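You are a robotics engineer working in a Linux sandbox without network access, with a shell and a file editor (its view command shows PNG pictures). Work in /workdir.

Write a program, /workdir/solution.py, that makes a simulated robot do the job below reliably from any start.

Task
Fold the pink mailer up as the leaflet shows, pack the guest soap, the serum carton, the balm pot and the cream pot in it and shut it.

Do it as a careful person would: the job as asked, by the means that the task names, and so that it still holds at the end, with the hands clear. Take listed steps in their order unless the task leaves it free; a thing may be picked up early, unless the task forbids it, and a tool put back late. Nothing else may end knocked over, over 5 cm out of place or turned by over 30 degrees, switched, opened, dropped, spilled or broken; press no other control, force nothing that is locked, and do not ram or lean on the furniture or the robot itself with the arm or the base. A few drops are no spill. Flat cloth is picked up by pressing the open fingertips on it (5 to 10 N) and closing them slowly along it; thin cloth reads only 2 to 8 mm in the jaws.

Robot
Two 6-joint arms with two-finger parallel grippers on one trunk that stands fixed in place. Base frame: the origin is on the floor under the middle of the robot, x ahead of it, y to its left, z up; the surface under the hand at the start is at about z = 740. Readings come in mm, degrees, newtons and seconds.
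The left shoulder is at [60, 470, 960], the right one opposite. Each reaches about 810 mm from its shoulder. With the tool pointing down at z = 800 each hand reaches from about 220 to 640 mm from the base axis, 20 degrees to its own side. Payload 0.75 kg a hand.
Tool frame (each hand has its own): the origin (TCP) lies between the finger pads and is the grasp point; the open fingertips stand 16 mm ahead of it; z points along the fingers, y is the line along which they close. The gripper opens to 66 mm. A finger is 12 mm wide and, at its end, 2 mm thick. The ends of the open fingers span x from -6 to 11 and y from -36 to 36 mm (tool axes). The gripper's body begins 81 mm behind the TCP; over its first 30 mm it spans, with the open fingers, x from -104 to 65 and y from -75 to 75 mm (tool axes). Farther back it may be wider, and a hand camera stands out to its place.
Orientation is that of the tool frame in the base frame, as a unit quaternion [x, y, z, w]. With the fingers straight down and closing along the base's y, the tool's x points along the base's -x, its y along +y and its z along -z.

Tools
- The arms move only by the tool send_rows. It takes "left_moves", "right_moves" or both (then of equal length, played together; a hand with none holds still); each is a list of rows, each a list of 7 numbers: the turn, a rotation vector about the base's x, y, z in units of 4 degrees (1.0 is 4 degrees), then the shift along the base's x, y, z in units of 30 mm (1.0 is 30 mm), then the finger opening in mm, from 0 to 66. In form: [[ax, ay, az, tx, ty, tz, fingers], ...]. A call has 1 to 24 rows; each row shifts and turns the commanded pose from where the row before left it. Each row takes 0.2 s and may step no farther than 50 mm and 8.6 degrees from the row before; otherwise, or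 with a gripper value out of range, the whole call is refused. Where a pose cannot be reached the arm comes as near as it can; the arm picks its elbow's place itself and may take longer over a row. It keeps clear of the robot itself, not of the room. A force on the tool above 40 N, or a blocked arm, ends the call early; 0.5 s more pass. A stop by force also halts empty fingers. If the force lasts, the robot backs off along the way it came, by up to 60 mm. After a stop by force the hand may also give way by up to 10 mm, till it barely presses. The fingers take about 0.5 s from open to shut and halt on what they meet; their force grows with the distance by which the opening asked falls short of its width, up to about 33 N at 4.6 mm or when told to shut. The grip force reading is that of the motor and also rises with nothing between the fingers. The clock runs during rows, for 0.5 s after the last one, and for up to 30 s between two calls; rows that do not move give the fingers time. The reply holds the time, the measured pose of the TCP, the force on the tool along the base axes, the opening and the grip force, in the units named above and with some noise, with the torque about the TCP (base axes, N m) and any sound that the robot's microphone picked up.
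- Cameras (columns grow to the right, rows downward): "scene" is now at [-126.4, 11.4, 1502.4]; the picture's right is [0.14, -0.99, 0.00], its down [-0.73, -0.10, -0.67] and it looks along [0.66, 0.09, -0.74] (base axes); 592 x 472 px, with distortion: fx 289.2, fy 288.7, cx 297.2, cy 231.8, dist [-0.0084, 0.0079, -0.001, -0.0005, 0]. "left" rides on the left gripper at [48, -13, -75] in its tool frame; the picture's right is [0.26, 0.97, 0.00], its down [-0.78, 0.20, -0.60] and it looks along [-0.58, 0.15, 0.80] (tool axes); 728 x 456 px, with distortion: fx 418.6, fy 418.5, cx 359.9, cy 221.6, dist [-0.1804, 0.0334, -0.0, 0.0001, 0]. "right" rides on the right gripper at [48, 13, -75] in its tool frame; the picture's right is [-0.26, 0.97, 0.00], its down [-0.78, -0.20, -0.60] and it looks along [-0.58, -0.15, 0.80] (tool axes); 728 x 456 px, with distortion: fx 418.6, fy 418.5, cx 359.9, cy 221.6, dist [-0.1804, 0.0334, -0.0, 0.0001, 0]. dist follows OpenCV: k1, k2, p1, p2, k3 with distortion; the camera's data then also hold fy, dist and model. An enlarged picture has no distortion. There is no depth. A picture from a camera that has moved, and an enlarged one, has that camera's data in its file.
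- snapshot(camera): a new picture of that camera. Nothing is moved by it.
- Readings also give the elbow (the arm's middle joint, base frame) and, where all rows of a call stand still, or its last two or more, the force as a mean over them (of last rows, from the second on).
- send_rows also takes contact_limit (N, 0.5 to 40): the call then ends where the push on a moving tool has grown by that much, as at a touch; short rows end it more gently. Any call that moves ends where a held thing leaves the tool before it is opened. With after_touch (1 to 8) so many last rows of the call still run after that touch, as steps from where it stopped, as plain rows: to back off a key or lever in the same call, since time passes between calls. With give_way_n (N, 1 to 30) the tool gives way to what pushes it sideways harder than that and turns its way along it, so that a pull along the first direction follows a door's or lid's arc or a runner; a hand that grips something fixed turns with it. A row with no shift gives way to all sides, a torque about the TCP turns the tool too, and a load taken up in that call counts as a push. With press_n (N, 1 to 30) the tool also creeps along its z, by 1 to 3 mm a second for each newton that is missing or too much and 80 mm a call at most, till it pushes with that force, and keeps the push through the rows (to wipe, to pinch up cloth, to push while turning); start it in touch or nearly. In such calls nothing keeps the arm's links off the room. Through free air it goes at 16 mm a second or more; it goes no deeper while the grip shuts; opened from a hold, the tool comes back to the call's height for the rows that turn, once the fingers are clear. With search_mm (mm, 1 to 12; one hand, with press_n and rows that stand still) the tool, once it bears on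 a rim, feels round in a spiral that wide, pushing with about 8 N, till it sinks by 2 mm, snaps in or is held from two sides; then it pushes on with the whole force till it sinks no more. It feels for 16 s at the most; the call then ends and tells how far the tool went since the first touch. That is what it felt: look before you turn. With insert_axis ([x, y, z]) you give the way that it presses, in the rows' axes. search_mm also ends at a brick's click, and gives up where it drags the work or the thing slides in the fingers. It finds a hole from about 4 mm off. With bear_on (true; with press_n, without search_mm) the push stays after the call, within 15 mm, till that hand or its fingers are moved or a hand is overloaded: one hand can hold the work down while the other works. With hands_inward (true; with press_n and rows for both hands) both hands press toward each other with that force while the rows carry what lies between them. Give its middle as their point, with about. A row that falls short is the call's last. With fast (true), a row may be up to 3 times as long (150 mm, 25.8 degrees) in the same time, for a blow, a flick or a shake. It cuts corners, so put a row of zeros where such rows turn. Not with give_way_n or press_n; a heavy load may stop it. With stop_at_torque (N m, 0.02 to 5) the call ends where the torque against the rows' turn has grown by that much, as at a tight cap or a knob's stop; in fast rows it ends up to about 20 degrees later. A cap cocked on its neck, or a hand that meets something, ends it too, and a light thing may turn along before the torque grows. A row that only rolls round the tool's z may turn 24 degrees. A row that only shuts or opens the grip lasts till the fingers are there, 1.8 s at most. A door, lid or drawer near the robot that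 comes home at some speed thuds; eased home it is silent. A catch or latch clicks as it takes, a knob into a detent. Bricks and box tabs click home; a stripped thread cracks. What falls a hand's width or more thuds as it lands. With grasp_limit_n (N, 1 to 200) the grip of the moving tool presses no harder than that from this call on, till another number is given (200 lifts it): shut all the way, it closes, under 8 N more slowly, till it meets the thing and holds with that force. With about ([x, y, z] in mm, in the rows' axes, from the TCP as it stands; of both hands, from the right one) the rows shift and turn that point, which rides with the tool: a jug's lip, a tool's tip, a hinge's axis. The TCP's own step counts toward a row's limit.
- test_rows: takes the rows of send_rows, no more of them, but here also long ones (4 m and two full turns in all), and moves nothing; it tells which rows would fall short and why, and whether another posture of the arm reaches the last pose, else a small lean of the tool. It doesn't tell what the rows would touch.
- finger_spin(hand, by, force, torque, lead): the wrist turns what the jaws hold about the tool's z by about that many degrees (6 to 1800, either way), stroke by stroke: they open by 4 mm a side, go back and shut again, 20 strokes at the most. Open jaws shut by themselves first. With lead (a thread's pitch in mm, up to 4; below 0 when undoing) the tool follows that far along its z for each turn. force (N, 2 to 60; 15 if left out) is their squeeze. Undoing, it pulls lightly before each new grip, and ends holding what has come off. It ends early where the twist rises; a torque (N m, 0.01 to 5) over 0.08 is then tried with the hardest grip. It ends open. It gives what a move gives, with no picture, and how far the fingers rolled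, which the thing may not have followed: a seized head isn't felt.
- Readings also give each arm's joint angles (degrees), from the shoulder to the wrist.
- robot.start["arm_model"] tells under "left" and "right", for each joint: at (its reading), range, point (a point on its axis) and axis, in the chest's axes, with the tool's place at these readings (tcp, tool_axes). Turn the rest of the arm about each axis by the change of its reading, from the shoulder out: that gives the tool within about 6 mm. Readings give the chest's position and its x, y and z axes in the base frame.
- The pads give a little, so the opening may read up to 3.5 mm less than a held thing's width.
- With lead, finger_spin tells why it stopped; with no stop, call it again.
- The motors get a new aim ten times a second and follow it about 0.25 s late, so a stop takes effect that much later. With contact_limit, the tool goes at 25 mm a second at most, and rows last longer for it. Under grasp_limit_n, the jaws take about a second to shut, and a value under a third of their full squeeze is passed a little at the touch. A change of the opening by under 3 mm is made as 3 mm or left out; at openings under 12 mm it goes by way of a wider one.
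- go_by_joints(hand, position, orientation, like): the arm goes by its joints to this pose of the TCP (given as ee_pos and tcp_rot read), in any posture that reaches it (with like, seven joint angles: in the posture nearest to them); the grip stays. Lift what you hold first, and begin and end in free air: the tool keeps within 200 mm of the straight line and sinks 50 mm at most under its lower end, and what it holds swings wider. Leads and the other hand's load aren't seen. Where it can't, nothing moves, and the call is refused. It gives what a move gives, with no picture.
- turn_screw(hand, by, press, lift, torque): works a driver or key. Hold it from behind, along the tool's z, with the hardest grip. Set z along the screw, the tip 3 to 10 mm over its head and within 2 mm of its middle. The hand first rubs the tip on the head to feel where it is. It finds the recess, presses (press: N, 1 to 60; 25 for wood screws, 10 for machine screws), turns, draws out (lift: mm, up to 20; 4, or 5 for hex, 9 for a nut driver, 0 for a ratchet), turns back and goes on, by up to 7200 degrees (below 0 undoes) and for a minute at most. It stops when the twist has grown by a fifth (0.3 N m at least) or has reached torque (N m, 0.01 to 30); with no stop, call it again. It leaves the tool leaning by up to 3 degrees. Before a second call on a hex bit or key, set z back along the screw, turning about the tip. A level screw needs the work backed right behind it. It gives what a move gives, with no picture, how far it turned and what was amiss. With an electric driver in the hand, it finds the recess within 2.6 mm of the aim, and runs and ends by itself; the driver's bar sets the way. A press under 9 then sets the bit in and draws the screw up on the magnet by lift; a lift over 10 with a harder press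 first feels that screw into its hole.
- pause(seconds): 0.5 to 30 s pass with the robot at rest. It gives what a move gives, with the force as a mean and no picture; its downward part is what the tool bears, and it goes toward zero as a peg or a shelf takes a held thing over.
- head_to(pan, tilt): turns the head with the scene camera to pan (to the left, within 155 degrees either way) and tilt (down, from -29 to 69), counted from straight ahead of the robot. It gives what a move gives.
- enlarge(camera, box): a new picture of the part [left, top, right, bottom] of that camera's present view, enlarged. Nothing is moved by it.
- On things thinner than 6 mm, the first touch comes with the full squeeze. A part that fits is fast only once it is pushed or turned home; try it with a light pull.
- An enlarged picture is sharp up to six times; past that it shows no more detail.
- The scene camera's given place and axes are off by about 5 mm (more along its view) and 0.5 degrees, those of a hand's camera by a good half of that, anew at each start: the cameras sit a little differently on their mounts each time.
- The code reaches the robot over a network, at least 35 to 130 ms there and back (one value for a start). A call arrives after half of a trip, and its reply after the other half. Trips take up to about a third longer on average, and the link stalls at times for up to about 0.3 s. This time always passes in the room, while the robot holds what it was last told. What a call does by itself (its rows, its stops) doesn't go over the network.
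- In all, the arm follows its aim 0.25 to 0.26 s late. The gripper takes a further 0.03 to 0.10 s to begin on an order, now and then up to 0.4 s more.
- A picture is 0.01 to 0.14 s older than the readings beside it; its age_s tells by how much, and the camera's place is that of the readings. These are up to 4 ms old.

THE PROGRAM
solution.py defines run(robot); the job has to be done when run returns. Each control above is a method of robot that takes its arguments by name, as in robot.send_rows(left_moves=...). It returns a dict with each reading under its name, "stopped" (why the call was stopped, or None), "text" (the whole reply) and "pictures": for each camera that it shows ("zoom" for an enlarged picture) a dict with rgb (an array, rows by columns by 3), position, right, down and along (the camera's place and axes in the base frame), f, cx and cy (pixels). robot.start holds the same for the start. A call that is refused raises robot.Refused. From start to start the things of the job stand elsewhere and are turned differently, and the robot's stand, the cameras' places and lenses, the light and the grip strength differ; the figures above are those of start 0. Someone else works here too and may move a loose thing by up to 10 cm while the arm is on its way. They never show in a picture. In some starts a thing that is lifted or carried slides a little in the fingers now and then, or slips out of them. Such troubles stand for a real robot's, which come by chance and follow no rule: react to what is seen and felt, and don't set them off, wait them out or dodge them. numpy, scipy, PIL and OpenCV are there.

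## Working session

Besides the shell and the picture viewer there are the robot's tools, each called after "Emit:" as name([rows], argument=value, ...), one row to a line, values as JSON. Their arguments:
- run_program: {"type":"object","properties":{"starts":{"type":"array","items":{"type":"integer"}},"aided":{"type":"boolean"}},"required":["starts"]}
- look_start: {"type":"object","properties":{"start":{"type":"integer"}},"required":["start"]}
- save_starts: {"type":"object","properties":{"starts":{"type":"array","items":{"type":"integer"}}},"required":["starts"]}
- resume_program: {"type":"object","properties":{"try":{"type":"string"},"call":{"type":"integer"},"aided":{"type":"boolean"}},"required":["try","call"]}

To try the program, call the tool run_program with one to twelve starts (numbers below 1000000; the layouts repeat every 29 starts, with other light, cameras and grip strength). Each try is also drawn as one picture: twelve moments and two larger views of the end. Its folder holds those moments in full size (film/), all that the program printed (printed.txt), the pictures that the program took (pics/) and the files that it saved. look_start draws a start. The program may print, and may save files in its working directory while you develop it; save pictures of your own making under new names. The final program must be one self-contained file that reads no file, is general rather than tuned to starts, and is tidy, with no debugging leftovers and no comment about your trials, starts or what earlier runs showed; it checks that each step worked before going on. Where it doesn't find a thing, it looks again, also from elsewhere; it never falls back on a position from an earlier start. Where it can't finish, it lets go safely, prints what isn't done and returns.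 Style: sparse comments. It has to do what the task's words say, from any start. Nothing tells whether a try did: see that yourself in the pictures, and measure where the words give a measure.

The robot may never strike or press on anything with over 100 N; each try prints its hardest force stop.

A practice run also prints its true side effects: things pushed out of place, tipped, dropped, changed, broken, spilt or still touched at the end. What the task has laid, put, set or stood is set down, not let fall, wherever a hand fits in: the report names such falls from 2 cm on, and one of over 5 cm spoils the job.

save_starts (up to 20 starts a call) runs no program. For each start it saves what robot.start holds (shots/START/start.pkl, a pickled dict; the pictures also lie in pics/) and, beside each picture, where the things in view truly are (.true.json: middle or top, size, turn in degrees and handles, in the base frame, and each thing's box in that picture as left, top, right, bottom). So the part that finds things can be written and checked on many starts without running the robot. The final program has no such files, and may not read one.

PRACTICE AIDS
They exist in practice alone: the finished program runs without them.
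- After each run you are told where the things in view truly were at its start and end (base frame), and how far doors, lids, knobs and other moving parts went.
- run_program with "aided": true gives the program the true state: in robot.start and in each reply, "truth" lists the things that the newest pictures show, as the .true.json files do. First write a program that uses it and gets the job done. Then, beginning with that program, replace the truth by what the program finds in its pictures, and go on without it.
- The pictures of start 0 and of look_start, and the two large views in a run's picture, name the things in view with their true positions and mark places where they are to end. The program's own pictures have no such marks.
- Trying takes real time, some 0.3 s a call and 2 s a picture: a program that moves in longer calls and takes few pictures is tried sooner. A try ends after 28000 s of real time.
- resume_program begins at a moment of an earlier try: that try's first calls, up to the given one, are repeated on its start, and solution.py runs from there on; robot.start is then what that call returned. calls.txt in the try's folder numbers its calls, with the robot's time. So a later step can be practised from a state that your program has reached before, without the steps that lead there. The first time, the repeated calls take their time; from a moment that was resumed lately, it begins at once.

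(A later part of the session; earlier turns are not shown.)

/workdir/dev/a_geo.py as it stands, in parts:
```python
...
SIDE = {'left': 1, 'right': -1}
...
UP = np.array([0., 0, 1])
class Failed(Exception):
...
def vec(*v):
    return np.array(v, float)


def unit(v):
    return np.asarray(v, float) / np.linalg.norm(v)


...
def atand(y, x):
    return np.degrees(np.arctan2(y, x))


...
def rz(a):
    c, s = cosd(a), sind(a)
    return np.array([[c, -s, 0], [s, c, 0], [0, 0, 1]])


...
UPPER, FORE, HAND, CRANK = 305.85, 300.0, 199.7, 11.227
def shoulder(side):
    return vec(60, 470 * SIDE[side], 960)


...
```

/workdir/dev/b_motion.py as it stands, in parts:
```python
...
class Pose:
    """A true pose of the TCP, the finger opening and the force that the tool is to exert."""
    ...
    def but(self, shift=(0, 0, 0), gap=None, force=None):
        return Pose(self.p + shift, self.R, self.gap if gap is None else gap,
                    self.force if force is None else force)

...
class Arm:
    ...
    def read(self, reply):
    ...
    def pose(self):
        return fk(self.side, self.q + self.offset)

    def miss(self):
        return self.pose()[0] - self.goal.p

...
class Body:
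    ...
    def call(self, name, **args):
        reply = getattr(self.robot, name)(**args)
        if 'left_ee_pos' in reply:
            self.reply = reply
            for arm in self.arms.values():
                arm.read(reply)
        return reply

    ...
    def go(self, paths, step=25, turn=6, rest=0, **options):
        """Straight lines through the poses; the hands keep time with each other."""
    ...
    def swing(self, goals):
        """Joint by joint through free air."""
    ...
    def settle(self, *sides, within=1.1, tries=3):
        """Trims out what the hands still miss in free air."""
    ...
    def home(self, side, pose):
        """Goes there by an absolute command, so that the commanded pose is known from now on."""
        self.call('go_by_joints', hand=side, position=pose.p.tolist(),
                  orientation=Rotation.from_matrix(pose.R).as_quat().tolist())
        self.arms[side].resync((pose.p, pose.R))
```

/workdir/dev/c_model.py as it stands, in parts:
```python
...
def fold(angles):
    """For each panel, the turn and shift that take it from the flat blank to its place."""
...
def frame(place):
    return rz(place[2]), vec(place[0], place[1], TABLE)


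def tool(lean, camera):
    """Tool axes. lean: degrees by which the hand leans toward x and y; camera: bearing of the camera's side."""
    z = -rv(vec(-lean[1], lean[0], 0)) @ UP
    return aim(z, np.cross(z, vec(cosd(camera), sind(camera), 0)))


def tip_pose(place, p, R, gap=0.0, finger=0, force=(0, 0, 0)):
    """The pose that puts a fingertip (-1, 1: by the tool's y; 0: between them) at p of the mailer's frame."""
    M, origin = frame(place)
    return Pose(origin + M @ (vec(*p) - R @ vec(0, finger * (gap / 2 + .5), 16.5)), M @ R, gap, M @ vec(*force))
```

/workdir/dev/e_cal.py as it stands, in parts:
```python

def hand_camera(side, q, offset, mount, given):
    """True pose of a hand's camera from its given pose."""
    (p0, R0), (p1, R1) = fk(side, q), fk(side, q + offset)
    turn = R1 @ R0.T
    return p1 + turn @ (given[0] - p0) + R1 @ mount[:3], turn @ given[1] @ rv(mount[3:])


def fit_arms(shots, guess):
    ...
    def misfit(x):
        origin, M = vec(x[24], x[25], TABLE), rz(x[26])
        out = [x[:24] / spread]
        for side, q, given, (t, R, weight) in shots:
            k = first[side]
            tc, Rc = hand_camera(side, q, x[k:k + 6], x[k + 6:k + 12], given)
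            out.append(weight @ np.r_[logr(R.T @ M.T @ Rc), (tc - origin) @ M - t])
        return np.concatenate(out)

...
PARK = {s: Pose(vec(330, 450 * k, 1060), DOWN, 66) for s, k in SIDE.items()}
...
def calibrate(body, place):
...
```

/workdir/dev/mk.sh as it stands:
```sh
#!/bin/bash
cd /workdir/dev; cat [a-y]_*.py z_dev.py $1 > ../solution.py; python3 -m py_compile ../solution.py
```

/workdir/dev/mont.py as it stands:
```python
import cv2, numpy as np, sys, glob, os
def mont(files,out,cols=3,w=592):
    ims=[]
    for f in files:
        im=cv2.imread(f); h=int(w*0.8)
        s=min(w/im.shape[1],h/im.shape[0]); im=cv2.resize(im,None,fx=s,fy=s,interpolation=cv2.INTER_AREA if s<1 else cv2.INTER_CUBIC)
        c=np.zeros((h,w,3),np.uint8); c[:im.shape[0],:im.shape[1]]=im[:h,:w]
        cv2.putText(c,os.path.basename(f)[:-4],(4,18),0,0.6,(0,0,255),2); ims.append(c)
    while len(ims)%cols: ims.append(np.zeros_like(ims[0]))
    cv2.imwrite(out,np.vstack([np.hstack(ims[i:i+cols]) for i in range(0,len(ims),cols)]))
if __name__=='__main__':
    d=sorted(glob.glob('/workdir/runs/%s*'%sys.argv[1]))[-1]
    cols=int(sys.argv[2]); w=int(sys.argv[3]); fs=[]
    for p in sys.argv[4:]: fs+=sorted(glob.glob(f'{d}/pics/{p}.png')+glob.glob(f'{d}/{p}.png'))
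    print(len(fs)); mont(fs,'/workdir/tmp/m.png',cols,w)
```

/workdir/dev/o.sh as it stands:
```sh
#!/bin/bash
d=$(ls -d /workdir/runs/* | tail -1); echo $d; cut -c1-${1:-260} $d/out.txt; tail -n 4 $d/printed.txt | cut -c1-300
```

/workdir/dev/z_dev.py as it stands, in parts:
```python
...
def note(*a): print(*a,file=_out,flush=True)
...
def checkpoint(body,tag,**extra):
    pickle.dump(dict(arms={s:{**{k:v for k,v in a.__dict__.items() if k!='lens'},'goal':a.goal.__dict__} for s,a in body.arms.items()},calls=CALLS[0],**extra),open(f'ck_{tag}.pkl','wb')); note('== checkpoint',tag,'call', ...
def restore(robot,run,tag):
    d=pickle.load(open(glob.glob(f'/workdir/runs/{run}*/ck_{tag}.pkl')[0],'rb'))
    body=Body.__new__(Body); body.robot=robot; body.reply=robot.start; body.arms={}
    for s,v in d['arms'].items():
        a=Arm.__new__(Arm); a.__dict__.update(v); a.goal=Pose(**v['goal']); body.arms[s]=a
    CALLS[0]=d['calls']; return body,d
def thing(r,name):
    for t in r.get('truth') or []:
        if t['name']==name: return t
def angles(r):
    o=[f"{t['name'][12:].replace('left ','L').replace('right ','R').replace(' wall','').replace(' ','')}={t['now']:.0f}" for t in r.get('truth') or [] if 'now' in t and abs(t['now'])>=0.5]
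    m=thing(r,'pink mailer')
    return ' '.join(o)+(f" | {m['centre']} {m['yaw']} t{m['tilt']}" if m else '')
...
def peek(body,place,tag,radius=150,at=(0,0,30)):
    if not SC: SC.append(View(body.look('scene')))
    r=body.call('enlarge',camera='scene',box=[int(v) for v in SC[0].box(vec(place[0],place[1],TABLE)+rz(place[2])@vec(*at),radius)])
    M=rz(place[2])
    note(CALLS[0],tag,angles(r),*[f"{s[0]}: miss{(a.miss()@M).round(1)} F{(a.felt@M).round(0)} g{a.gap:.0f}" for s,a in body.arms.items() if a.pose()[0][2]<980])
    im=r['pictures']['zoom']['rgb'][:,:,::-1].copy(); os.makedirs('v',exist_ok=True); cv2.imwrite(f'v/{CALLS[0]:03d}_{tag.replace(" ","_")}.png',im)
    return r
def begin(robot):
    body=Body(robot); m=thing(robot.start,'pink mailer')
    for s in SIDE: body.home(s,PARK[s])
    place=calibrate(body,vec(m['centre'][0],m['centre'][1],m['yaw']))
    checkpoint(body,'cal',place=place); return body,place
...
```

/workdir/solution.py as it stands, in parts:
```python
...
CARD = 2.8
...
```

View /workdir/tmp/a.png

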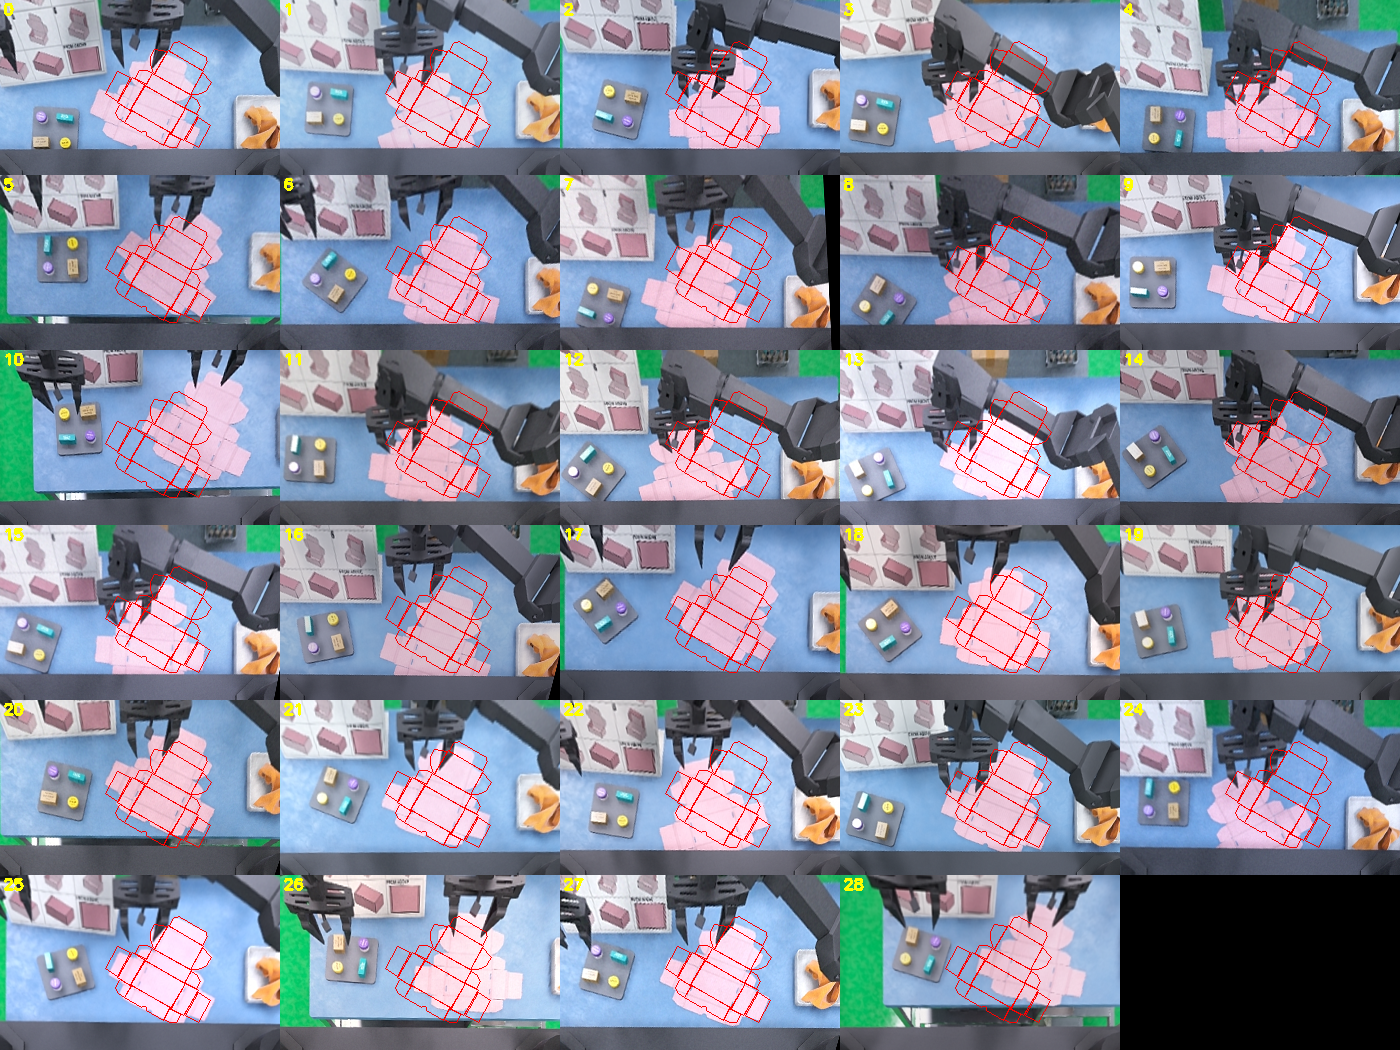

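```bash
cd /workdir/dev && cat > m_job.py <<'E'


# ---------------------------------------------------------------- the job

WORK = vec(385, -110, -120)


def natural(side, P):
    """Tool axes for a fingertip at P: upright, or leaning back as far as the reach needs."""
    back = unit((shoulder(side) - P)[:2])
    for lean in range(0, 41, 2):
        R = tool(lean * back, atand(back[1], back[0]))
        if np.linalg.norm(P - (HAND + 16.5) * R[:, 2] - shoulder(side)) < 565:
            return R


class Job:
    def __init__(self, body, place):
        self.body, self.place = body, np.array(place, float)
        self.angles = {name: 0.0 for name in PANELS}

    def tip(self, p, R, gap=0.0, finger=0, force=(0, 0, 0)):
        return tip_pose(self.place, p, R, gap, finger, force)

    def goal(self, side):
        return self.body.arms[side].goal

    def rise(self, *sides, by=60, gap=None):
        """Takes the load off and lifts the hands straight up."""
        free = {s: self.goal(s).but(force=(0, 0, 0)) for s in sides}
        self.body.go({s: [g, g.but((0, 0, by), gap)] for s, g in free.items()})

    def bear(self, poses, force, height=50):
        """Brings shut fingertips down on the card and presses with them."""
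        self.body.swing({s: p.but((0, 0, height)) for s, p in poses.items()})
        self.body.go({s: p.but((0, 0, 6)) for s, p in poses.items()}, rest=1)
        self.body.settle(*poses)
        self.body.go({s: [p, p.but(force=(0, 0, -force))] for s, p in poses.items()}, step=3, rest=1)

    def grip_poses(self, grips, place):
        M, origin = frame(place)
        poses = {}
        for side, (x, y) in grips.items():
            P = origin + M @ vec(x, y, CARD)
            R = natural(side, P)
            if R is None or P[0] < 262:
                return None
            poses[side] = Pose(P - 16.5 * R[:, 2], R)
        return poses

    def slide(self, grips, target, force=10):
        count = int(max(np.linalg.norm((target - self.place)[:2]) / 10, abs(target - self.place)[2] / 3, 3))
        steps = [self.grip_poses(grips, p) for p in np.linspace(self.place, target, count + 1)]
        self.bear(steps[0], force)
        paths = {}
        for s in grips:
            track = [step[s] for step in steps]
            paths[s] = [b.but(force=.4 * force * unit(b.p - a.p) - force * UP) for a, b in zip(track, track[1:])]
            paths[s] += [paths[s][-1], track[-1].but(force=-force * UP)]
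        self.body.go(paths)
        self.rise(*grips, by=80)
        self.place = target.copy()

    def arrange(self, target):
        """Slides the flat blank to where both hands can work on it."""
        both = {'left': (-185, 0), 'right': (125, 35)}
        shift = vec(target[0], target[1] - 20, self.place[2]) - self.place
        for part in np.linspace(0, 1, 6):
            if self.grip_poses(both, self.place + part * shift):
                break
        if part > 0:
            self.slide({'right': (70, 90)}, self.place + part * shift)
            self.locate()
        self.slide(both, target)
        self.locate()
E
cat >> z_dev.py <<'E'
def _locate(self,tag='loc',radius=190,at=(0,20,40)):
    r=peek(self.body,self.place,tag,radius,at); m=thing(r,'pink mailer')
    if m: self.place=vec(*m['centre'][:2],m['yaw'])
    for t in r.get('truth') or []:
        if 'now' in t:
            n=t['name'][12:].replace('wall top','top').replace(' wall','').replace('lid wing','wing').replace(' flap','')
            if n in self.angles: self.angles[n]=t['now']
    return r
Job.locate=_locate
def ck(job,tag): checkpoint(job.body,tag,place=job.place,job={k:v for k,v in job.__dict__.items() if k not in('body','scene')})
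def rejob(robot,run,tag):
    body,d=restore(robot,run,tag); job=Job(body,d['place']); job.__dict__.update(d.get('job',{})); return job
E
cat > e10.py <<'E'
def run(robot):
    body,place=begin(robot); job=Job(body,place)
    job.locate('start'); note(place)
    job.arrange(WORK)
    body.swing(PARK); job.locate('end'); ck(job,'work')
E
./mk.sh e10.py
```

```text
(no output)
```

Emit:
run_program(starts=[24], aided=true)

```text
start 24: the program ran to its end; ended at 103 s after 53 calls; force stops 0; side effects: none; picture: runs/022_start24/film.png
truly, at the start (base frame, mm): pink mailer middle [257.0, -28.0, 741.0], turned -62.0 degrees; guest soap middle [352.0, 307.0, 758.0], turned 2.0 degrees; pink mailer inside top [261.0, -26.0, 743.0], turned -62.0 degrees; serum carton middle [441.0, 403.0, 759.0], turned -7.0 degrees; balm pot middle [445.0, 307.0, 757.0], turned 8.0 degrees; cream pot middle [351.0, 403.0, 759.0], turned -14.0 degrees; pink mailer back wall middle [333.0, 13.0, 741.0], turned to -0.0 degrees (shut 90.0, open 0.0); pink mailer left back ear middle [277.0, 113.0, 741.0], turned to 0.0 degrees (shut 90.0, open 0.0); pink mailer left outer wall middle [199.0, 80.0, 741.0], turned to -0.0 degrees (shut 90.0, open 0.0); pink mailer lid middle [406.0, 53.0, 741.0], turned to -0.0 degrees (shut 90.0, open 0.0); pink mailer front wall middle [183.0, -69.0, 741.0], turned to 0.0 degrees (shut 90.0, open 0.0); pink mailer left lid wing middle [358.0, 144.0, 741.0], turned to 0.0 degrees (shut 90.0, open 0.0); pink mailer right back ear middle [386.0, -89.0, 741.0], turned to 0.0 degrees (shut 90.0, open 0.0); pink mailer right outer wall middle [316.0, -136.0, 741.0], turned to -0.0 degrees (shut 90.0, open 0.0); pink mailer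 right lid wing middle [456.0, -38.0, 741.0], turned to 0.0 degrees (shut 90.0, open 0.0); pink mailer right wall top middle [331.0, -164.0, 741.0], turned to 0.0 degrees (shut 90.0, open 0.0)
truly, at the end (base frame, mm): pink mailer middle [365.0, -107.0, 742.0], turned -108.0 degrees; guest soap middle [352.0, 307.0, 758.0], turned 2.0 degrees; pink mailer inside top [369.0, -108.0, 743.0], turned -108.0 degrees; serum carton middle [441.0, 403.0, 759.0], turned -7.0 degrees; balm pot middle [445.0, 307.0, 757.0], turned 8.0 degrees; cream pot middle [351.0, 403.0, 759.0], turned -14.0 degrees; orange cloth middle [294.0, -473.0, 765.0], its own corners [[380.0, -448.0, 745.0], [362.0, -518.0, 745.0], [328.0, -515.0, 750.0], [233.0, -390.0, 745.0]], 26% lying open; cloth tray middle [310.0, -475.0, 752.0], turned -90.0 degrees; sample board middle [398.0, 354.0, 744.0], turned -2.0 degrees; mailer leaflet middle [600.0, 375.0, 873.0], turned -90.0 degrees; pink mailer right inner wall middle [308.0, -285.0, 742.0], turned to 0.0 degrees (shut 90.0, open 0.0); pink mailer right wall top middle [318.0, -254.0, 742.0], turned to 0.2 degrees (shut 90.0, open 0.0); pink mailer right back ear middle [410.0, -242.0, 742.0], turned to 0.1 degrees (shut 90.0, open 0.0); pink mailer right outer wall middle [328.0, -223.0, 741.0], turned to -0.0 degrees (shut 90.0, open 0.0); pink mailer right lid wing middle [496.0, -257.0, 742.0], turned to 0.0 degrees (shut 90.0, open 0.0); pink mailer right front ear middle [250.0, -191.0, 742.0], turned to 0.0 degrees (shut 90.0, open 0.0)
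truly, parts that move: pink mailer back wall turns from 90 (shut) to 0 (open) degrees: -0 at the start, -0 to -0 on the way, -0 at the end; pink mailer left back ear turns from 90 (shut) to 0 (open) degrees: 0 at the start, 0 to 0 on the way, 0 at the end; pink mailer left outer wall turns from 90 (shut) to 0 (open) degrees: -0 at the start, -0 to -0 on the way, 0 at the end; pink mailer lid turns from 90 (shut) to 0 (open) degrees: -0 at the start, -0 to -0 on the way, 0 at the end; pink mailer front wall turns from 90 (shut) to 0 (open) degrees: 0 at the start, 0 to 0 on the way, -0 at the end; pink mailer left lid wing turns from 90 (shut) to 0 (open) degrees: 0 at the start, 0 to 0 on the way, 0 at the end; pink mailer right back ear turns from 90 (shut) to 0 (open) degrees: 0 at the start, 0 to 0.1 on the way, 0.1 at the end; pink mailer right outer wall turns from 90 (shut) to 0 (open) degrees: -0 at the start, -0 to -0 on the way, -0 at the end
```

```bash
cd /workdir && dev/o.sh && python3 dev/mont.py 022 4 400 'v/*'
```

```text
/workdir/runs/022_start24
cal 12 1.067022374137127 {'left': array([ 0.32,  0.26,  0.16,  1.47,  2.18, -2.51, -0.86,  1.01, -3.16,  0.05,  0.28,  0.16]), 'right': array([ 1.64,  0.07, -0.07, -2.34, -1.59, -4.53, -1.86,  2.27,  0.46, -0.16,  0.14,  0.02])} [256.73 -25.86 -61.05]
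== checkpoint cal call 31
33 start  | [257.0, -28.0, 741.0] -62.0 t0
[256.73 -25.86 -61.05]
42 loc  | [352.0, -79.0, 742.0] -72.0 t0 r: miss[-1.6 -1.   0.2] F[-0. -1. -1.] g0
51 loc  | [365.0, -107.0, 742.0] -108.0 t0 l: miss[-0.2  0.9 -0.6] F[-0.  1. -2.] g0 r: miss[-1.   0.7  1.4] F[ 0. -0. -1.] g0
53 end  | [365.0, -107.0, 742.0] -108.0 t0
== checkpoint work call 53
4
```

View /workdir/runs/022_start24/film.png

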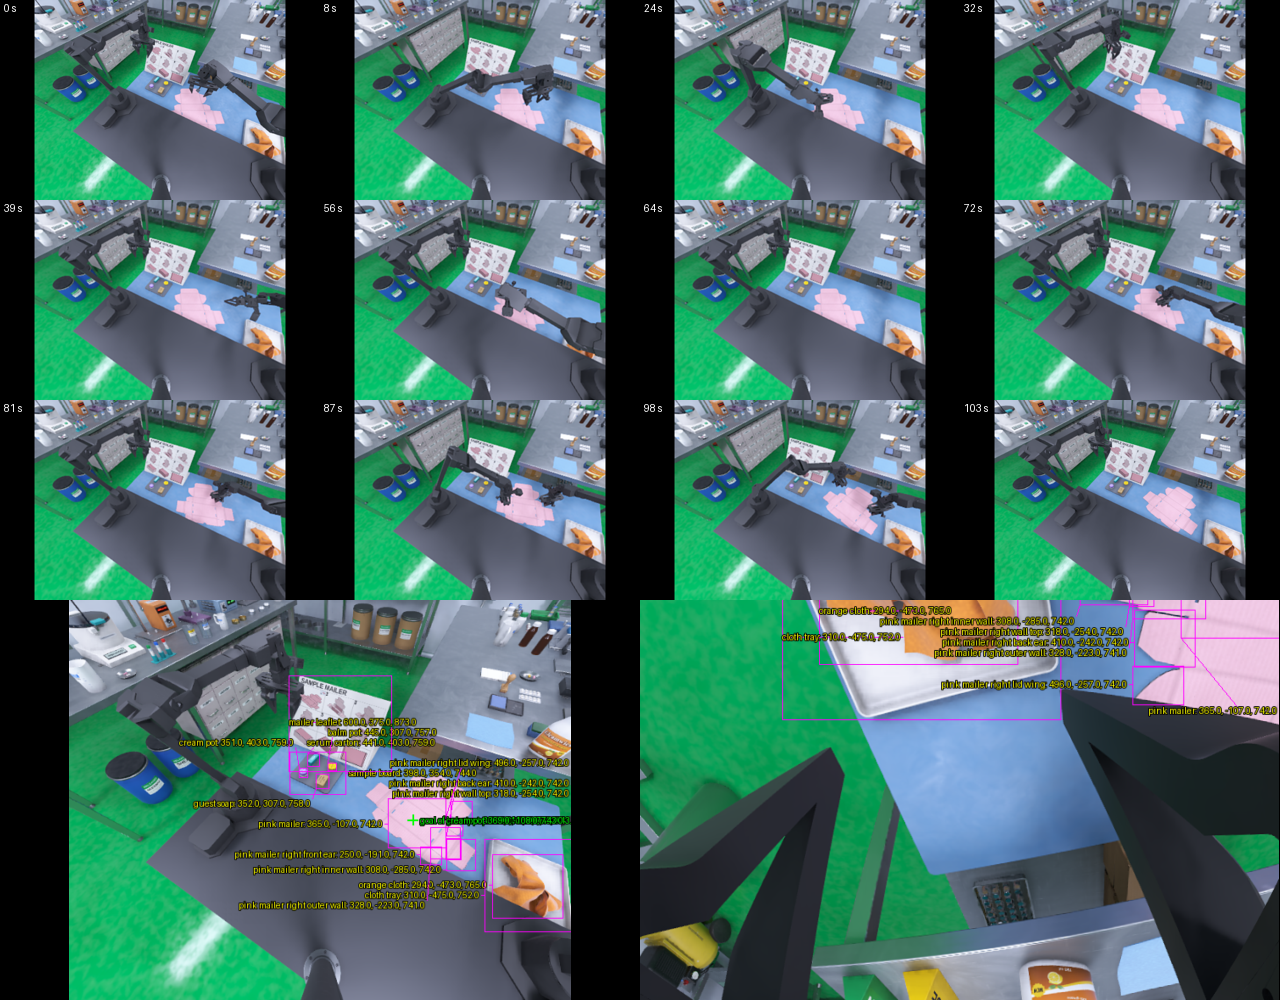

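```bash
cd /workdir/dev && cat > e10.py <<'E'
def run(robot):
    job=rejob(robot,'022','cal'); body=job.body
    go=body.go
    def go2(paths,**k):
        n=max(len(p) if isinstance(p,list) else 1 for p in paths.values())
        if n<6: go(paths,**k); st(paths); return
        for i in range(0,n,5):
            go({s:p[i:i+5] for s,p in paths.items()},**k); st(paths)
            m=thing(body.call('snapshot',camera='right'),'pink mailer')
            if m:
                M,O=frame(vec(*m['centre'][:2],m['yaw'])); note('     on blank',[((a.pose()[0]+16.5*a.pose()[1][:,2]-O)@M).round(1) for s,a in body.arms.items() if s in paths])
    def st(paths): note(CALLS[0],*[f"{s[0]}: miss{a.miss().round(1)} F{a.felt.round(0)} ff{a.goal.force.round(0)}" for s,a in body.arms.items() if s in paths])
    body.go=go2
    job.arrange(WORK)
E
./mk.sh e10.py
```

```text
(no output)
```

Emit:
resume_program(try="022_start24", call=31, aided=true)

```text
start 24: the program ran to its end; ended at 100 s after 30 calls; force stops 0; side effects: none; picture: runs/023_start24/film.png
truly, at the start (base frame, mm): pink mailer middle [257.0, -28.0, 741.0], turned -62.0 degrees; guest soap middle [352.0, 307.0, 758.0], turned 2.0 degrees; pink mailer inside top [261.0, -26.0, 743.0], turned -62.0 degrees; serum carton middle [441.0, 403.0, 759.0], turned -7.0 degrees; balm pot middle [445.0, 307.0, 757.0], turned 8.0 degrees; cream pot middle [351.0, 403.0, 759.0], turned -14.0 degrees; pink mailer back wall middle [333.0, 13.0, 741.0], turned to -0.0 degrees (shut 90.0, open 0.0); pink mailer left back ear middle [277.0, 113.0, 741.0], turned to 0.0 degrees (shut 90.0, open 0.0); pink mailer left outer wall middle [199.0, 80.0, 741.0], turned to -0.0 degrees (shut 90.0, open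 0.0); pink mailer lid middle [406.0, 53.0, 741.0], turned to -0.0 degrees (shut 90.0, open 0.0); pink mailer front wall middle [183.0, -69.0, 741.0], turned to 0.0 degrees (shut 90.0, open 0.0); pink mailer left lid wing middle [358.0, 144.0, 741.0], turned to 0.0 degrees (shut 90.0, open 0.0); pink mailer right back ear middle [386.0, -89.0, 741.0], turned to 0.0 degrees (shut 90.0, open 0.0); pink mailer right outer wall middle [316.0, -136.0, 741.0], turned to -0.0 degrees (shut 90.0, open 0.0); pink mailer right lid wing middle [456.0, -38.0, 741.0], turned to 0.0 degrees (shut 90.0, open 0.0); pink mailer right wall top middle [331.0, -164.0, 741.0], turned to 0.0 degrees (shut 90.0, open 0.0)
truly, at the end (base frame, mm): pink mailer middle [366.0, -107.0, 742.0], turned -108.0 degrees; guest soap middle [352.0, 307.0, 758.0], turned 2.0 degrees; pink mailer inside top [370.0, -108.0, 743.0], turned -108.0 degrees; serum carton middle [441.0, 403.0, 759.0], turned -7.0 degrees; balm pot middle [445.0, 307.0, 757.0], turned 8.0 degrees; cream pot middle [351.0, 403.0, 759.0], turned -14.0 degrees; pink mailer right outer wall middle [329.0, -224.0, 742.0], turned to -0.0 degrees (shut 90.0, open 0.0); pink mailer right wall top middle [319.0, -255.0, 742.0], turned to 0.2 degrees (shut 90.0, open 0.0); pink mailer right back ear middle [411.0, -242.0, 742.0], turned to 0.0 degrees (shut 90.0, open 0.0); pink mailer right inner wall middle [309.0, -285.0, 742.0], turned to 0.0 degrees (shut 90.0, open 0.0); pink mailer left inner wall middle [423.0, 71.0, 742.0], turned to 0.0 degrees (shut 90.0, open 0.0); pink mailer left wall top middle [413.0, 40.0, 742.0], turned to -0.0 degrees (shut 90.0, open 0.0); pink mailer left back ear middle [481.0, -23.0, 742.0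], turned to 0.0 degrees (shut 90.0, open 0.0); pink mailer left outer wall middle [403.0, 10.0, 742.0], turned to 0.0 degrees (shut 90.0, open 0.0); pink mailer right front ear middle [251.0, -191.0, 742.0], turned to 0.0 degrees (shut 90.0, open 0.0); pink mailer left lid wing middle [560.0, -61.0, 742.0], turned to 0.0 degrees (shut 90.0, open 0.0)
truly, parts that move: pink mailer back wall turns from 90 (shut) to 0 (open) degrees: -0 at the start, -0 to -0 on the way, -0 at the end; pink mailer left back ear turns from 90 (shut) to 0 (open) degrees: 0 at the start, 0 to 0 on the way, 0 at the end; pink mailer left outer wall turns from 90 (shut) to 0 (open) degrees: -0 at the start, -0 to -0 on the way, 0 at the end; pink mailer lid turns from 90 (shut) to 0 (open) degrees: -0 at the start, -0 to -0 on the way, 0 at the end; pink mailer front wall turns from 90 (shut) to 0 (open) degrees: 0 at the start, 0 to 0 on the way, -0 at the end; pink mailer left lid wing turns from 90 (shut) to 0 (open) degrees: 0 at the start, 0 to 0 on the way, 0 at the end; pink mailer right back ear turns from 90 (shut) to 0 (open) degrees: 0 at the start, 0 to 0.1 on the way, 0 at the end; pink mailer right outer wall turns from 90 (shut) to 0 (open) degrees: -0 at the start, -0 to -0 on the way, -0 at the end
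```

```bash
cd /workdir && dev/o.sh
```

```text
/workdir/runs/023_start24
33 r: miss[-2.   3.1  0.7] F[0. 1. 2.] ff[0. 0. 0.]
36 r: miss[-0.1 -1.9 -0.1] F[-1. -2. 12.] ff[  0.   0. -10.]
37 r: miss[-0.3 -0.5 -0. ] F[-2.  3.  9.] ff[  3.  -3. -10.]
     on blank [array([76.9, 93.8,  2.8])]
39 r: miss[ 0.9 -5.5 -0.1] F[-5.  0.  8.] ff[  3.  -3. -10.]
     on blank [array([84.6, 97. ,  2.7])]
41 r: miss[-0.9 -4.2 -0.1] F[-3. -3.  9.] ff[  0.   0. -10.]
     on blank [array([86.9, 99. ,  2.7])]
43 r: miss[-0.5  0.4 -0.1] F[-1. -0. -1.] ff[0. 0. 0.]
45 loc  | [351.0, -77.0, 742.0] -73.0 t0 r: miss[-0.6 -0.2 -0.1] F[-0. -1. -1.] g0
47 l: miss[ 0.7 -1.4  0.2] F[ 0. -0.  1.] ff[0. 0. 0.] r: miss[ 1.1 -0.2  0.8] F[0. 1. 0.] ff[0. 0. 0.]
51 l: miss[-0.6  0.8 -0.7] F[ 2. -0.  8.] ff[  0.   0. -10.] r: miss[ 0.5  0.4 -0. ] F[ 1. -0. 10.] ff[  0.   0. -10.]
52 l: miss[-1.8  3.5 -1.2] F[-5.  3.  8.] ff[  4.  -1. -10.] r: miss[ 0.9 -0.6 -0.3] F[4. 3. 8.] ff[ -3.  -3. -10.]
     on blank [array([-190. ,   14.9,    1.6]), array([126.1,  32.2,   2.5])]
54 l: miss[-1.9  2.4 -1.5] F[-5.  4.  8.] ff[  4.  -1. -10.] r: miss[ 1.6 -1.  -0. ] F[5. 2. 8.] ff[ -4.  -2. -10.]
     on blank [array([-188.9,   30.8,    1.3]), array([126. ,  29.9,   2.8])]
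56 l: miss[ 1.7  3.  -0.6] F[ 1. -1.  1.] ff[  3.  -2. -10.] r: miss[ 2.3  0.4 -0.2] F[6. 0. 9.] ff[ -4.  -1. -10.]
     on blank [array([-187.1,   57.1,    2.2]), array([125.7,  28.3,   2.6])]
58 l: miss[ 0.5  3.9 -3.5] F[2. 1. 8.] ff[  0.   0. -10.] r: miss[ 2.2  0.5 -0.2] F[1. 2. 7.] ff[  0.   0. -10.]
     on blank [array([-188. ,   56.7,   -0.7]), array([125.4,  29.2,   2.6])]
60 l: miss[-0.9 -1.   0.9] F[-0. -0. -2.] ff[0. 0. 0.] r: miss[ 2.4 -1.3 -0.3] F[-0. -0. -2.] ff[0. 0. 0.]
61 loc  | [366.0, -107.0, 742.0] -108.0 t0 l: miss[ 1.3 -0.3  0.9] F[ 0.  0. -2.] g0 r: miss[-0.1  2.8 -0.3] F[ 0. -0. -2.] g0
```

```bash
cd /workdir/dev && cat > e10.py <<'E'
def run(robot):
    job=rejob(robot,'022','work'); body=job.body; a=body.arms['right']
    def where():
        m=thing(body.call('enlarge',camera='scene',box=[200,200,420,380]),'pink mailer'); job.place=vec(*m['centre'][:2],m['yaw'])
        M,O=frame(job.place); return ((a.pose()[0]+16.5*a.pose()[1][:,2]-O)@M)
    k=1
    for p,lean,F,gap,d in (((0,0),(0,0),10,0,(1,0)),((0,0),(0,0),20,0,(1,0)),((0,0),(0,0),5,0,(1,0)),((0,0),(0,0),10,40,(1,0)),((0,0),(20,0),10,0,(1,0)),((0,0),(20,0),10,0,(1,0)),
                      ((0,0),(0,0),10,0,(.7,.7)),((0,0),(0,0),10,0,(.7,.7)),((120,0),(0,0),10,0,(1,0)),((185,0),(0,0),10,0,(1,0))):
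        g=job.tip((*p,CARD),tool(lean,0),gap); job.bear({'right':g},F); w0=where(); p0=job.place.copy()
        d=vec(*d,0)*k; k=-k
        body.go({'right':[g.but(d*10,force=d*.5*F-F*UP),g.but(d*60,force=d*.5*F-F*UP)]},step=10); f=a.felt.copy(); m=a.miss(); w1=where()
        note(p,lean,F,gap,d,'slip',(w1-w0).round(1),'z',w0[2].round(1),'moved',job.place-p0,'F',f.round(1),'miss',m.round(1))
        job.rise('right',by=40)
E
./mk.sh e10.py
```

```text
(no output)
```

Emit:
resume_program(try="022_start24", call=53, aided=true)

```text
start 24: the program ran to its end; ended at 196 s after 84 calls; force stops 0; side effects: none; picture: runs/024_start24/film.png
truly, at the start (base frame, mm): pink mailer middle [257.0, -28.0, 741.0], turned -62.0 degrees; guest soap middle [352.0, 307.0, 758.0], turned 2.0 degrees; pink mailer inside top [261.0, -26.0, 743.0], turned -62.0 degrees; serum carton middle [441.0, 403.0, 759.0], turned -7.0 degrees; balm pot middle [445.0, 307.0, 757.0], turned 8.0 degrees; cream pot middle [351.0, 403.0, 759.0], turned -14.0 degrees; pink mailer back wall middle [333.0, 13.0, 741.0], turned to -0.0 degrees (shut 90.0, open 0.0); pink mailer left back ear middle [277.0, 113.0, 741.0], turned to 0.0 degrees (shut 90.0, open 0.0); pink mailer left outer wall middle [199.0, 80.0, 741.0], turned to -0.0 degrees (shut 90.0, open 0.0); pink mailer lid middle [406.0, 53.0, 741.0], turned to -0.0 degrees (shut 90.0, open 0.0); pink mailer front wall middle [183.0, -69.0, 741.0], turned to 0.0 degrees (shut 90.0, open 0.0); pink mailer left lid wing middle [358.0, 144.0, 741.0], turned to 0.0 degrees (shut 90.0, open 0.0); pink mailer right back ear middle [386.0, -89.0, 741.0], turned to 0.0 degrees (shut 90.0, open 0.0); pink mailer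 right outer wall middle [316.0, -136.0, 741.0], turned to -0.0 degrees (shut 90.0, open 0.0); pink mailer right lid wing middle [456.0, -38.0, 741.0], turned to 0.0 degrees (shut 90.0, open 0.0); pink mailer right wall top middle [331.0, -164.0, 741.0], turned to 0.0 degrees (shut 90.0, open 0.0)
truly, at the end (base frame, mm): pink mailer middle [354.0, -108.0, 742.0], turned -108.0 degrees; guest soap middle [352.0, 307.0, 758.0], turned 2.0 degrees; pink mailer inside top [357.0, -109.0, 743.0], turned -108.0 degrees; serum carton middle [441.0, 403.0, 759.0], turned -7.0 degrees; balm pot middle [445.0, 307.0, 757.0], turned 8.0 degrees; cream pot middle [351.0, 403.0, 759.0], turned -14.0 degrees; pink mailer right inner wall middle [297.0, -286.0, 742.0], turned to 0.0 degrees (shut 90.0, open 0.0); pink mailer right wall top middle [307.0, -256.0, 742.0], turned to -0.0 degrees (shut 90.0, open 0.0); pink mailer right outer wall middle [317.0, -225.0, 742.0], turned to 0.0 degrees (shut 90.0, open 0.0); pink mailer right front ear middle [239.0, -192.0, 742.0], turned to 0.0 degrees (shut 90.0, open 0.0); pink mailer right back ear middle [399.0, -243.0, 742.0], turned to 0.1 degrees (shut 90.0, open 0.0); orange cloth middle [294.0, -473.0, 765.0], its own corners [[380.0, -448.0, 745.0], [362.0, -518.0, 745.0], [328.0, -515.0, 750.0], [233.0, -390.0, 745.0]], 26% lying open; cloth tray middle [310.0, -475.0, 752.0], turned -90.0 degrees; pink mailer right lid wing middle [485.0, -258.0, 742.0], turned to 0.0 degrees (shut 90.0, open 0.0); pink mailer front wall middle [272.0, -82.0, 742.0], turned to 0.0 degrees (shut 90.0, open 0.0); pink mailer back wall middle [435.0, -134.0, 742.0], turned to -0.0 degrees (shut 90.0, open 0.0)
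truly, parts that move: pink mailer back wall turns from 90 (shut) to 0 (open) degrees: -0 at the start, -0 to -0 on the way, -0 at the end; pink mailer left back ear turns from 90 (shut) to 0 (open) degrees: 0 at the start, 0 to 0.1 on the way, 0.1 at the end; pink mailer left outer wall turns from 90 (shut) to 0 (open) degrees: -0 at the start, -0 to -0 on the way, 0 at the end; pink mailer lid turns from 90 (shut) to 0 (open) degrees: -0 at the start, -0 to -0 on the way, 0 at the end; pink mailer front wall turns from 90 (shut) to 0 (open) degrees: 0 at the start, 0 to 0.1 on the way, 0 at the end; pink mailer left lid wing turns from 90 (shut) to 0 (open) degrees: 0 at the start, 0 to 0 on the way, 0 at the end; pink mailer right back ear turns from 90 (shut) to 0 (open) degrees: 0 at the start, 0 to 0.1 on the way, 0.1 at the end; pink mailer right outer wall turns from 90 (shut) to 0 (open) degrees: -0 at the start, -0 to -0 on the way, 0 at the end
```

```bash
cd /workdir && dev/o.sh
```

```text
/workdir/runs/024_start24
(0, 0) (0, 0) 10 0 [1. 0. 0.] slip [-1.9 10.5  0.2] z 2.8 moved [52. -3. -1.] F [-4.1 -0.9  7.3] miss [ 2.3 -4.9  0.1]
(0, 0) (0, 0) 20 0 [-1. -0. -0.] slip [ 1.5 -0.8  0. ] z 2.8 moved [-64.   2.   2.] F [ 8.  -0.2 18.4] miss [-5.2 -0.1 -0. ]
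(0, 0) (0, 0) 5 0 [1. 0. 0.] slip [-5.3 21.8  0.1] z 2.7 moved [38.  0. -1.] F [-3.5 -2.9  5.9] miss [ 0.3 -2.1 -0. ]
(0, 0) (0, 0) 10 40 [-1. -0. -0.] slip [ 2.2 -6.1 -0.1] z 2.9 moved [-54.   2.   1.] F [5.1 0.6 8.8] miss [-1.8  3.2  0. ]
(0, 0) (20, 0) 10 0 [1. 0. 0.] slip [-1.1  1.2  0. ] z 5.8 moved [59.  0. -1.] F [-6.3 -1.4 12.6] miss [1.  1.7 3. ]
(0, 0) (20, 0) 10 0 [-1. -0. -0.] slip [ 3.4 -2.6  0.3] z 5.7 moved [-53.   4.   0.] F [ 6.2 -0.7 12.5] miss [4.7 2.4 3.1]
(0, 0) (0, 0) 10 0 [0.7 0.7 0. ] slip [-7.8  2.9 -0. ] z 2.8 moved [37. 35. -2.] F [-5.4 -4.5  7.1] miss [ 0.1 -1.3 -0. ]
(0, 0) (0, 0) 10 0 [-0.7 -0.7 -0. ] slip [ 3.3 -0.1 -0.2] z 2.9 moved [-40. -40.   2.] F [4.6 4.9 8.5] miss [ 1.7  0.2 -0.1]
(120, 0) (0, 0) 10 0 [1. 0. 0.] slip [-2.1  4.6 -0.1] z 2.7 moved [45. -2.  5.] F [-4.7 -0.5  5.2] miss [ 0.2 -5.2 -0.1]
(185, 0) (0, 0) 10 0 [-1. -0. -0.] slip [ 5.1 -8.3  0.3] z 2.5 moved [-33.  -1.  -5.] F [ 5.9  0.3 11.6] miss [1.4 1.  0. ]
```

```bash
cd /workdir/dev && python3 - <<'E'
s=open('m_job.py').read()
a=s.index("    def bear("); b=s.index("    def grip_poses")
s=s[:a]+'''    def bear(self, poses, force, height=50):
        """Brings shut fingertips down on the card and presses with them; tells how much higher they found it."""
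        self.body.swing({s: p.but((0, 0, height)) for s, p in poses.items()})
        self.body.go({s: p.but((0, 0, 8)) for s, p in poses.items()}, rest=1)
        self.body.settle(*poses, within=2)
        self.body.go({s: [p, p.but(force=-14 * UP)] for s, p in poses.items()}, step=3, rest=1)
        found = {s: self.body.arms[s].miss()[2] * UP for s in poses}
        self.body.go({s: p.but(found[s], force=-force * UP) for s, p in poses.items()}, rest=1)
        return found

'''+s[b:]
s=s.replace("def slide(self, grips, target, force=10):","def slide(self, grips, target, force=20):")
s=s.replace("        self.bear(steps[0], force)\n","        found = self.bear(steps[0], force)\n").replace("track = [step[s] for step in steps]","track = [step[s].but(found[s]) for step in steps]")
a=s.index("    def arrange(")
s=s[:a]+'''    def arrange(self, target, within):
        """Slides the flat blank to where both hands can work on it."""
        both = {'left': (-130, -15), 'right': (125, 20)}
        for _ in range(5):
            off = target - self.place
            if np.hypot(off[0], off[1]) < within and abs(off[2]) < within / 3:
                return
            shift = vec(off[0], off[1] - 10, 0)
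            part = next((t for t in np.linspace(0, 1, 6) if self.grip_poses(both, self.place + t * shift)), 1)
            if part > 0:
                self.slide({'right': (45, 25)}, self.place + min(1, part + .2) * shift)
            else:
                self.slide(both, target)
            self.locate()
        raise Failed('the blank does not slide into place')
'''
open('m_job.py','w').write(s)
s=open('z_dev.py').read()
a=s.index("def _locate"); b=s.index("Job.locate=")
s=s[:a]+'''def short(n): return n[12:].replace('wall top','top').replace(' wall','').replace('lid wing','wing').replace(' flap','')
def true_place(r,angles=None):
    m=thing(r,'pink mailer')
    if not m: return None
    A=dict(angles or {}); T={short(t['name']):t for t in r['truth'] if 'now' in t}; A.update({n:t['now'] for n,t in T.items()})
    F=fold(A); P=[(0,0)]; Q=[m['centre'][:2]]
    for n,t in T.items():
        o=np.array(PANELS[n][3]); c=vec(*(o.min(0)+o.max(0))/2,1.4); P.append((F[n][0]@c+F[n][1])[:2]); Q.append(t['centre'][:2])
    P,Q=np.array(P),np.array(Q)
    if len(P)<4: return vec(*m['centre'][:2],m['yaw'])
    return least_squares(lambda x:(x[:2]+P@rz(x[2])[:2,:2].T-Q).ravel(),vec(*m['centre'][:2],m['yaw']),loss='cauchy',f_scale=.6).x
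def _locate(self,tag='loc',radius=190,at=(0,20,40)):
    r=peek(self.body,self.place,tag,radius,at)
    for t in r.get('truth') or []:
        if 'now' in t: self.angles[short(t['name'])]=t['now']
    p=true_place(r,self.angles)
    if p is not None: self.place=p
    return r
'''+s[b:]
s+='''
def prepare(robot):
    body=Body(robot); job=Job(body,true_place(robot.start))
    for s in SIDE: body.home(s,PARK[s])
    job.locate('start'); job.arrange(WORK,25); body.swing(PARK); job.locate()
    GAUGE.append(job.place.copy()); calibrate(body,job.place); job.arrange(WORK,7); body.swing(PARK); job.locate(); ck(job,'work'); return job
'''
open('z_dev.py','w').write(s)
s=open('e_cal.py').read()
s=s.replace("        return np.concatenate(out)","        return np.concatenate(out + [(x[24:] - g) * vec(5, 5, 20) for g in GAUGE])").replace("def hand_camera","GAUGE = []\n\n\ndef hand_camera")
open('e_cal.py','w').write(s)
E
cat > e10.py <<'E'
def run(robot):
    prepare(robot)
E
./mk.sh e10.py
```

```text
(no output)
```

Emit:
run_program(starts=[24], aided=true)

```text
start 24: the program ran to its end; ended at 120 s after 60 calls; force stops 0; side effects: none; picture: runs/025_start24/film.png
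truly, at the start (base frame, mm): pink mailer middle [257.0, -28.0, 741.0], turned -62.0 degrees; guest soap middle [352.0, 307.0, 758.0], turned 2.0 degrees; pink mailer inside top [261.0, -26.0, 743.0], turned -62.0 degrees; serum carton middle [441.0, 403.0, 759.0], turned -7.0 degrees; balm pot middle [445.0, 307.0, 757.0], turned 8.0 degrees; cream pot middle [351.0, 403.0, 759.0], turned -14.0 degrees; pink mailer back wall middle [333.0, 13.0, 741.0], turned to -0.0 degrees (shut 90.0, open 0.0); pink mailer left back ear middle [277.0, 113.0, 741.0], turned to 0.0 degrees (shut 90.0, open 0.0); pink mailer left outer wall middle [199.0, 80.0, 741.0], turned to -0.0 degrees (shut 90.0, open 0.0); pink mailer lid middle [406.0, 53.0, 741.0], turned to -0.0 degrees (shut 90.0, open 0.0); pink mailer front wall middle [183.0, -69.0, 741.0], turned to 0.0 degrees (shut 90.0, open 0.0); pink mailer left lid wing middle [358.0, 144.0, 741.0], turned to 0.0 degrees (shut 90.0, open 0.0); pink mailer right back ear middle [386.0, -89.0, 741.0], turned to 0.0 degrees (shut 90.0, open 0.0); pink mailer right outer wall middle [316.0, -136.0, 741.0], turned to -0.0 degrees (shut 90.0, open 0.0); pink mailer right lid wing middle [456.0, -38.0, 741.0], turned to 0.0 degrees (shut 90.0, open 0.0); pink mailer right wall top middle [331.0, -164.0, 741.0], turned to 0.0 degrees (shut 90.0, open 0.0)
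truly, at the end (base frame, mm): pink mailer middle [383.0, -111.0, 742.0], turned -119.0 degrees; guest soap middle [352.0, 307.0, 758.0], turned 2.0 degrees; pink mailer inside top [387.0, -113.0, 743.0], turned -119.0 degrees; serum carton middle [441.0, 403.0, 759.0], turned -7.0 degrees; balm pot middle [445.0, 307.0, 757.0], turned 8.0 degrees; cream pot middle [351.0, 403.0, 759.0], turned -14.0 degrees; orange cloth middle [294.0, -473.0, 765.0], its own corners [[380.0, -448.0, 745.0], [362.0, -518.0, 745.0], [328.0, -515.0, 750.0], [233.0, -390.0, 745.0]], 26% lying open; cloth tray middle [310.0, -475.0, 752.0], turned -90.0 degrees; sample board middle [398.0, 354.0, 744.0], turned -2.0 degrees; mailer leaflet middle [600.0, 375.0, 873.0], turned -90.0 degrees; pink mailer right inner wall middle [294.0, -274.0, 742.0], turned to 0.0 degrees (shut 90.0, open 0.0); pink mailer right wall top middle [309.0, -247.0, 742.0], turned to 0.3 degrees (shut 90.0, open 0.0); pink mailer right back ear middle [402.0, -252.0, 742.0], turned to 0.0 degrees (shut 90.0, open 0.0); pink mailer right lid wing middle [483.0, -283.0, 742.0], turned to 0.0 degrees (shut 90.0, open 0.0); pink mailer right outer wall middle [324.0, -218.0, 742.0], turned to 0.0 degrees (shut 90.0, open 0.0); pink mailer right front ear middle [254.0, -171.0, 742.0], turned to 0.0 degrees (shut 90.0, open 0.0)
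truly, parts that move: pink mailer back wall turns from 90 (shut) to 0 (open) degrees: -0 at the start, -0 to -0 on the way, 0 at the end; pink mailer left back ear turns from 90 (shut) to 0 (open) degrees: 0 at the start, 0 to 0.1 on the way, 0.1 at the end; pink mailer left outer wall turns from 90 (shut) to 0 (open) degrees: -0 at the start, -0 to 0.1 on the way, 0 at the end; pink mailer lid turns from 90 (shut) to 0 (open) degrees: -0 at the start, -0 to -0 on the way, -0 at the end; pink mailer front wall turns from 90 (shut) to 0 (open) degrees: 0 at the start, 0 to 0.1 on the way, 0.1 at the end; pink mailer left lid wing turns from 90 (shut) to 0 (open) degrees: 0 at the start, 0 to 0 on the way, 0 at the end; pink mailer right back ear turns from 90 (shut) to 0 (open) degrees: 0 at the start, 0 to 0 on the way, 0 at the end; pink mailer right outer wall turns from 90 (shut) to 0 (open) degrees: -0 at the start, -0 to -0 on the way, 0 at the end
```

```bash
cd /workdir && dev/o.sh
```

```text
/workdir/runs/025_start24
4 start  | [257.0, -28.0, 741.0] -62.0 t0
11 loc  | [380.0, -114.0, 742.0] -66.0 t0 r: miss[ 0.4  0.3 -0.1] F[-0. -0. -1.] g0
18 loc  | [378.0, -112.0, 742.0] -114.0 t0 l: miss[ 0.7 -0.   2.3] F[-0.  0. -1.] g0 r: miss[ 0.5  0.8 -0.8] F[ 1. -0. -1.] g0
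20 loc  | [378.0, -112.0, 742.0] -114.0 t0
cal 12 1.4672868751750712 {'left': array([ 0.24,  0.49, -0.2 ,  1.41,  2.23, -2.37, -0.54,  1.06, -3.49,  0.07,  0.27,  0.14]), 'right': array([ 1.59, -0.17,  0.26, -2.37, -1.65, -4.41, -2.01,  2.47,  0.7 , -0.09,  0.16,  0.05])} [ 377.93 -110.33 -113.65]
58 loc  | [383.0, -111.0, 742.0] -119.0 t0 l: miss[ 0.1 -0.   1.8] F[-1.  0. -1.] g0 r: miss[-0.1  1.8 -1.3] F[ 2.  0. -2.] g0
60 loc  | [383.0, -111.0, 742.0] -119.0 t0
== checkpoint work call 60
```

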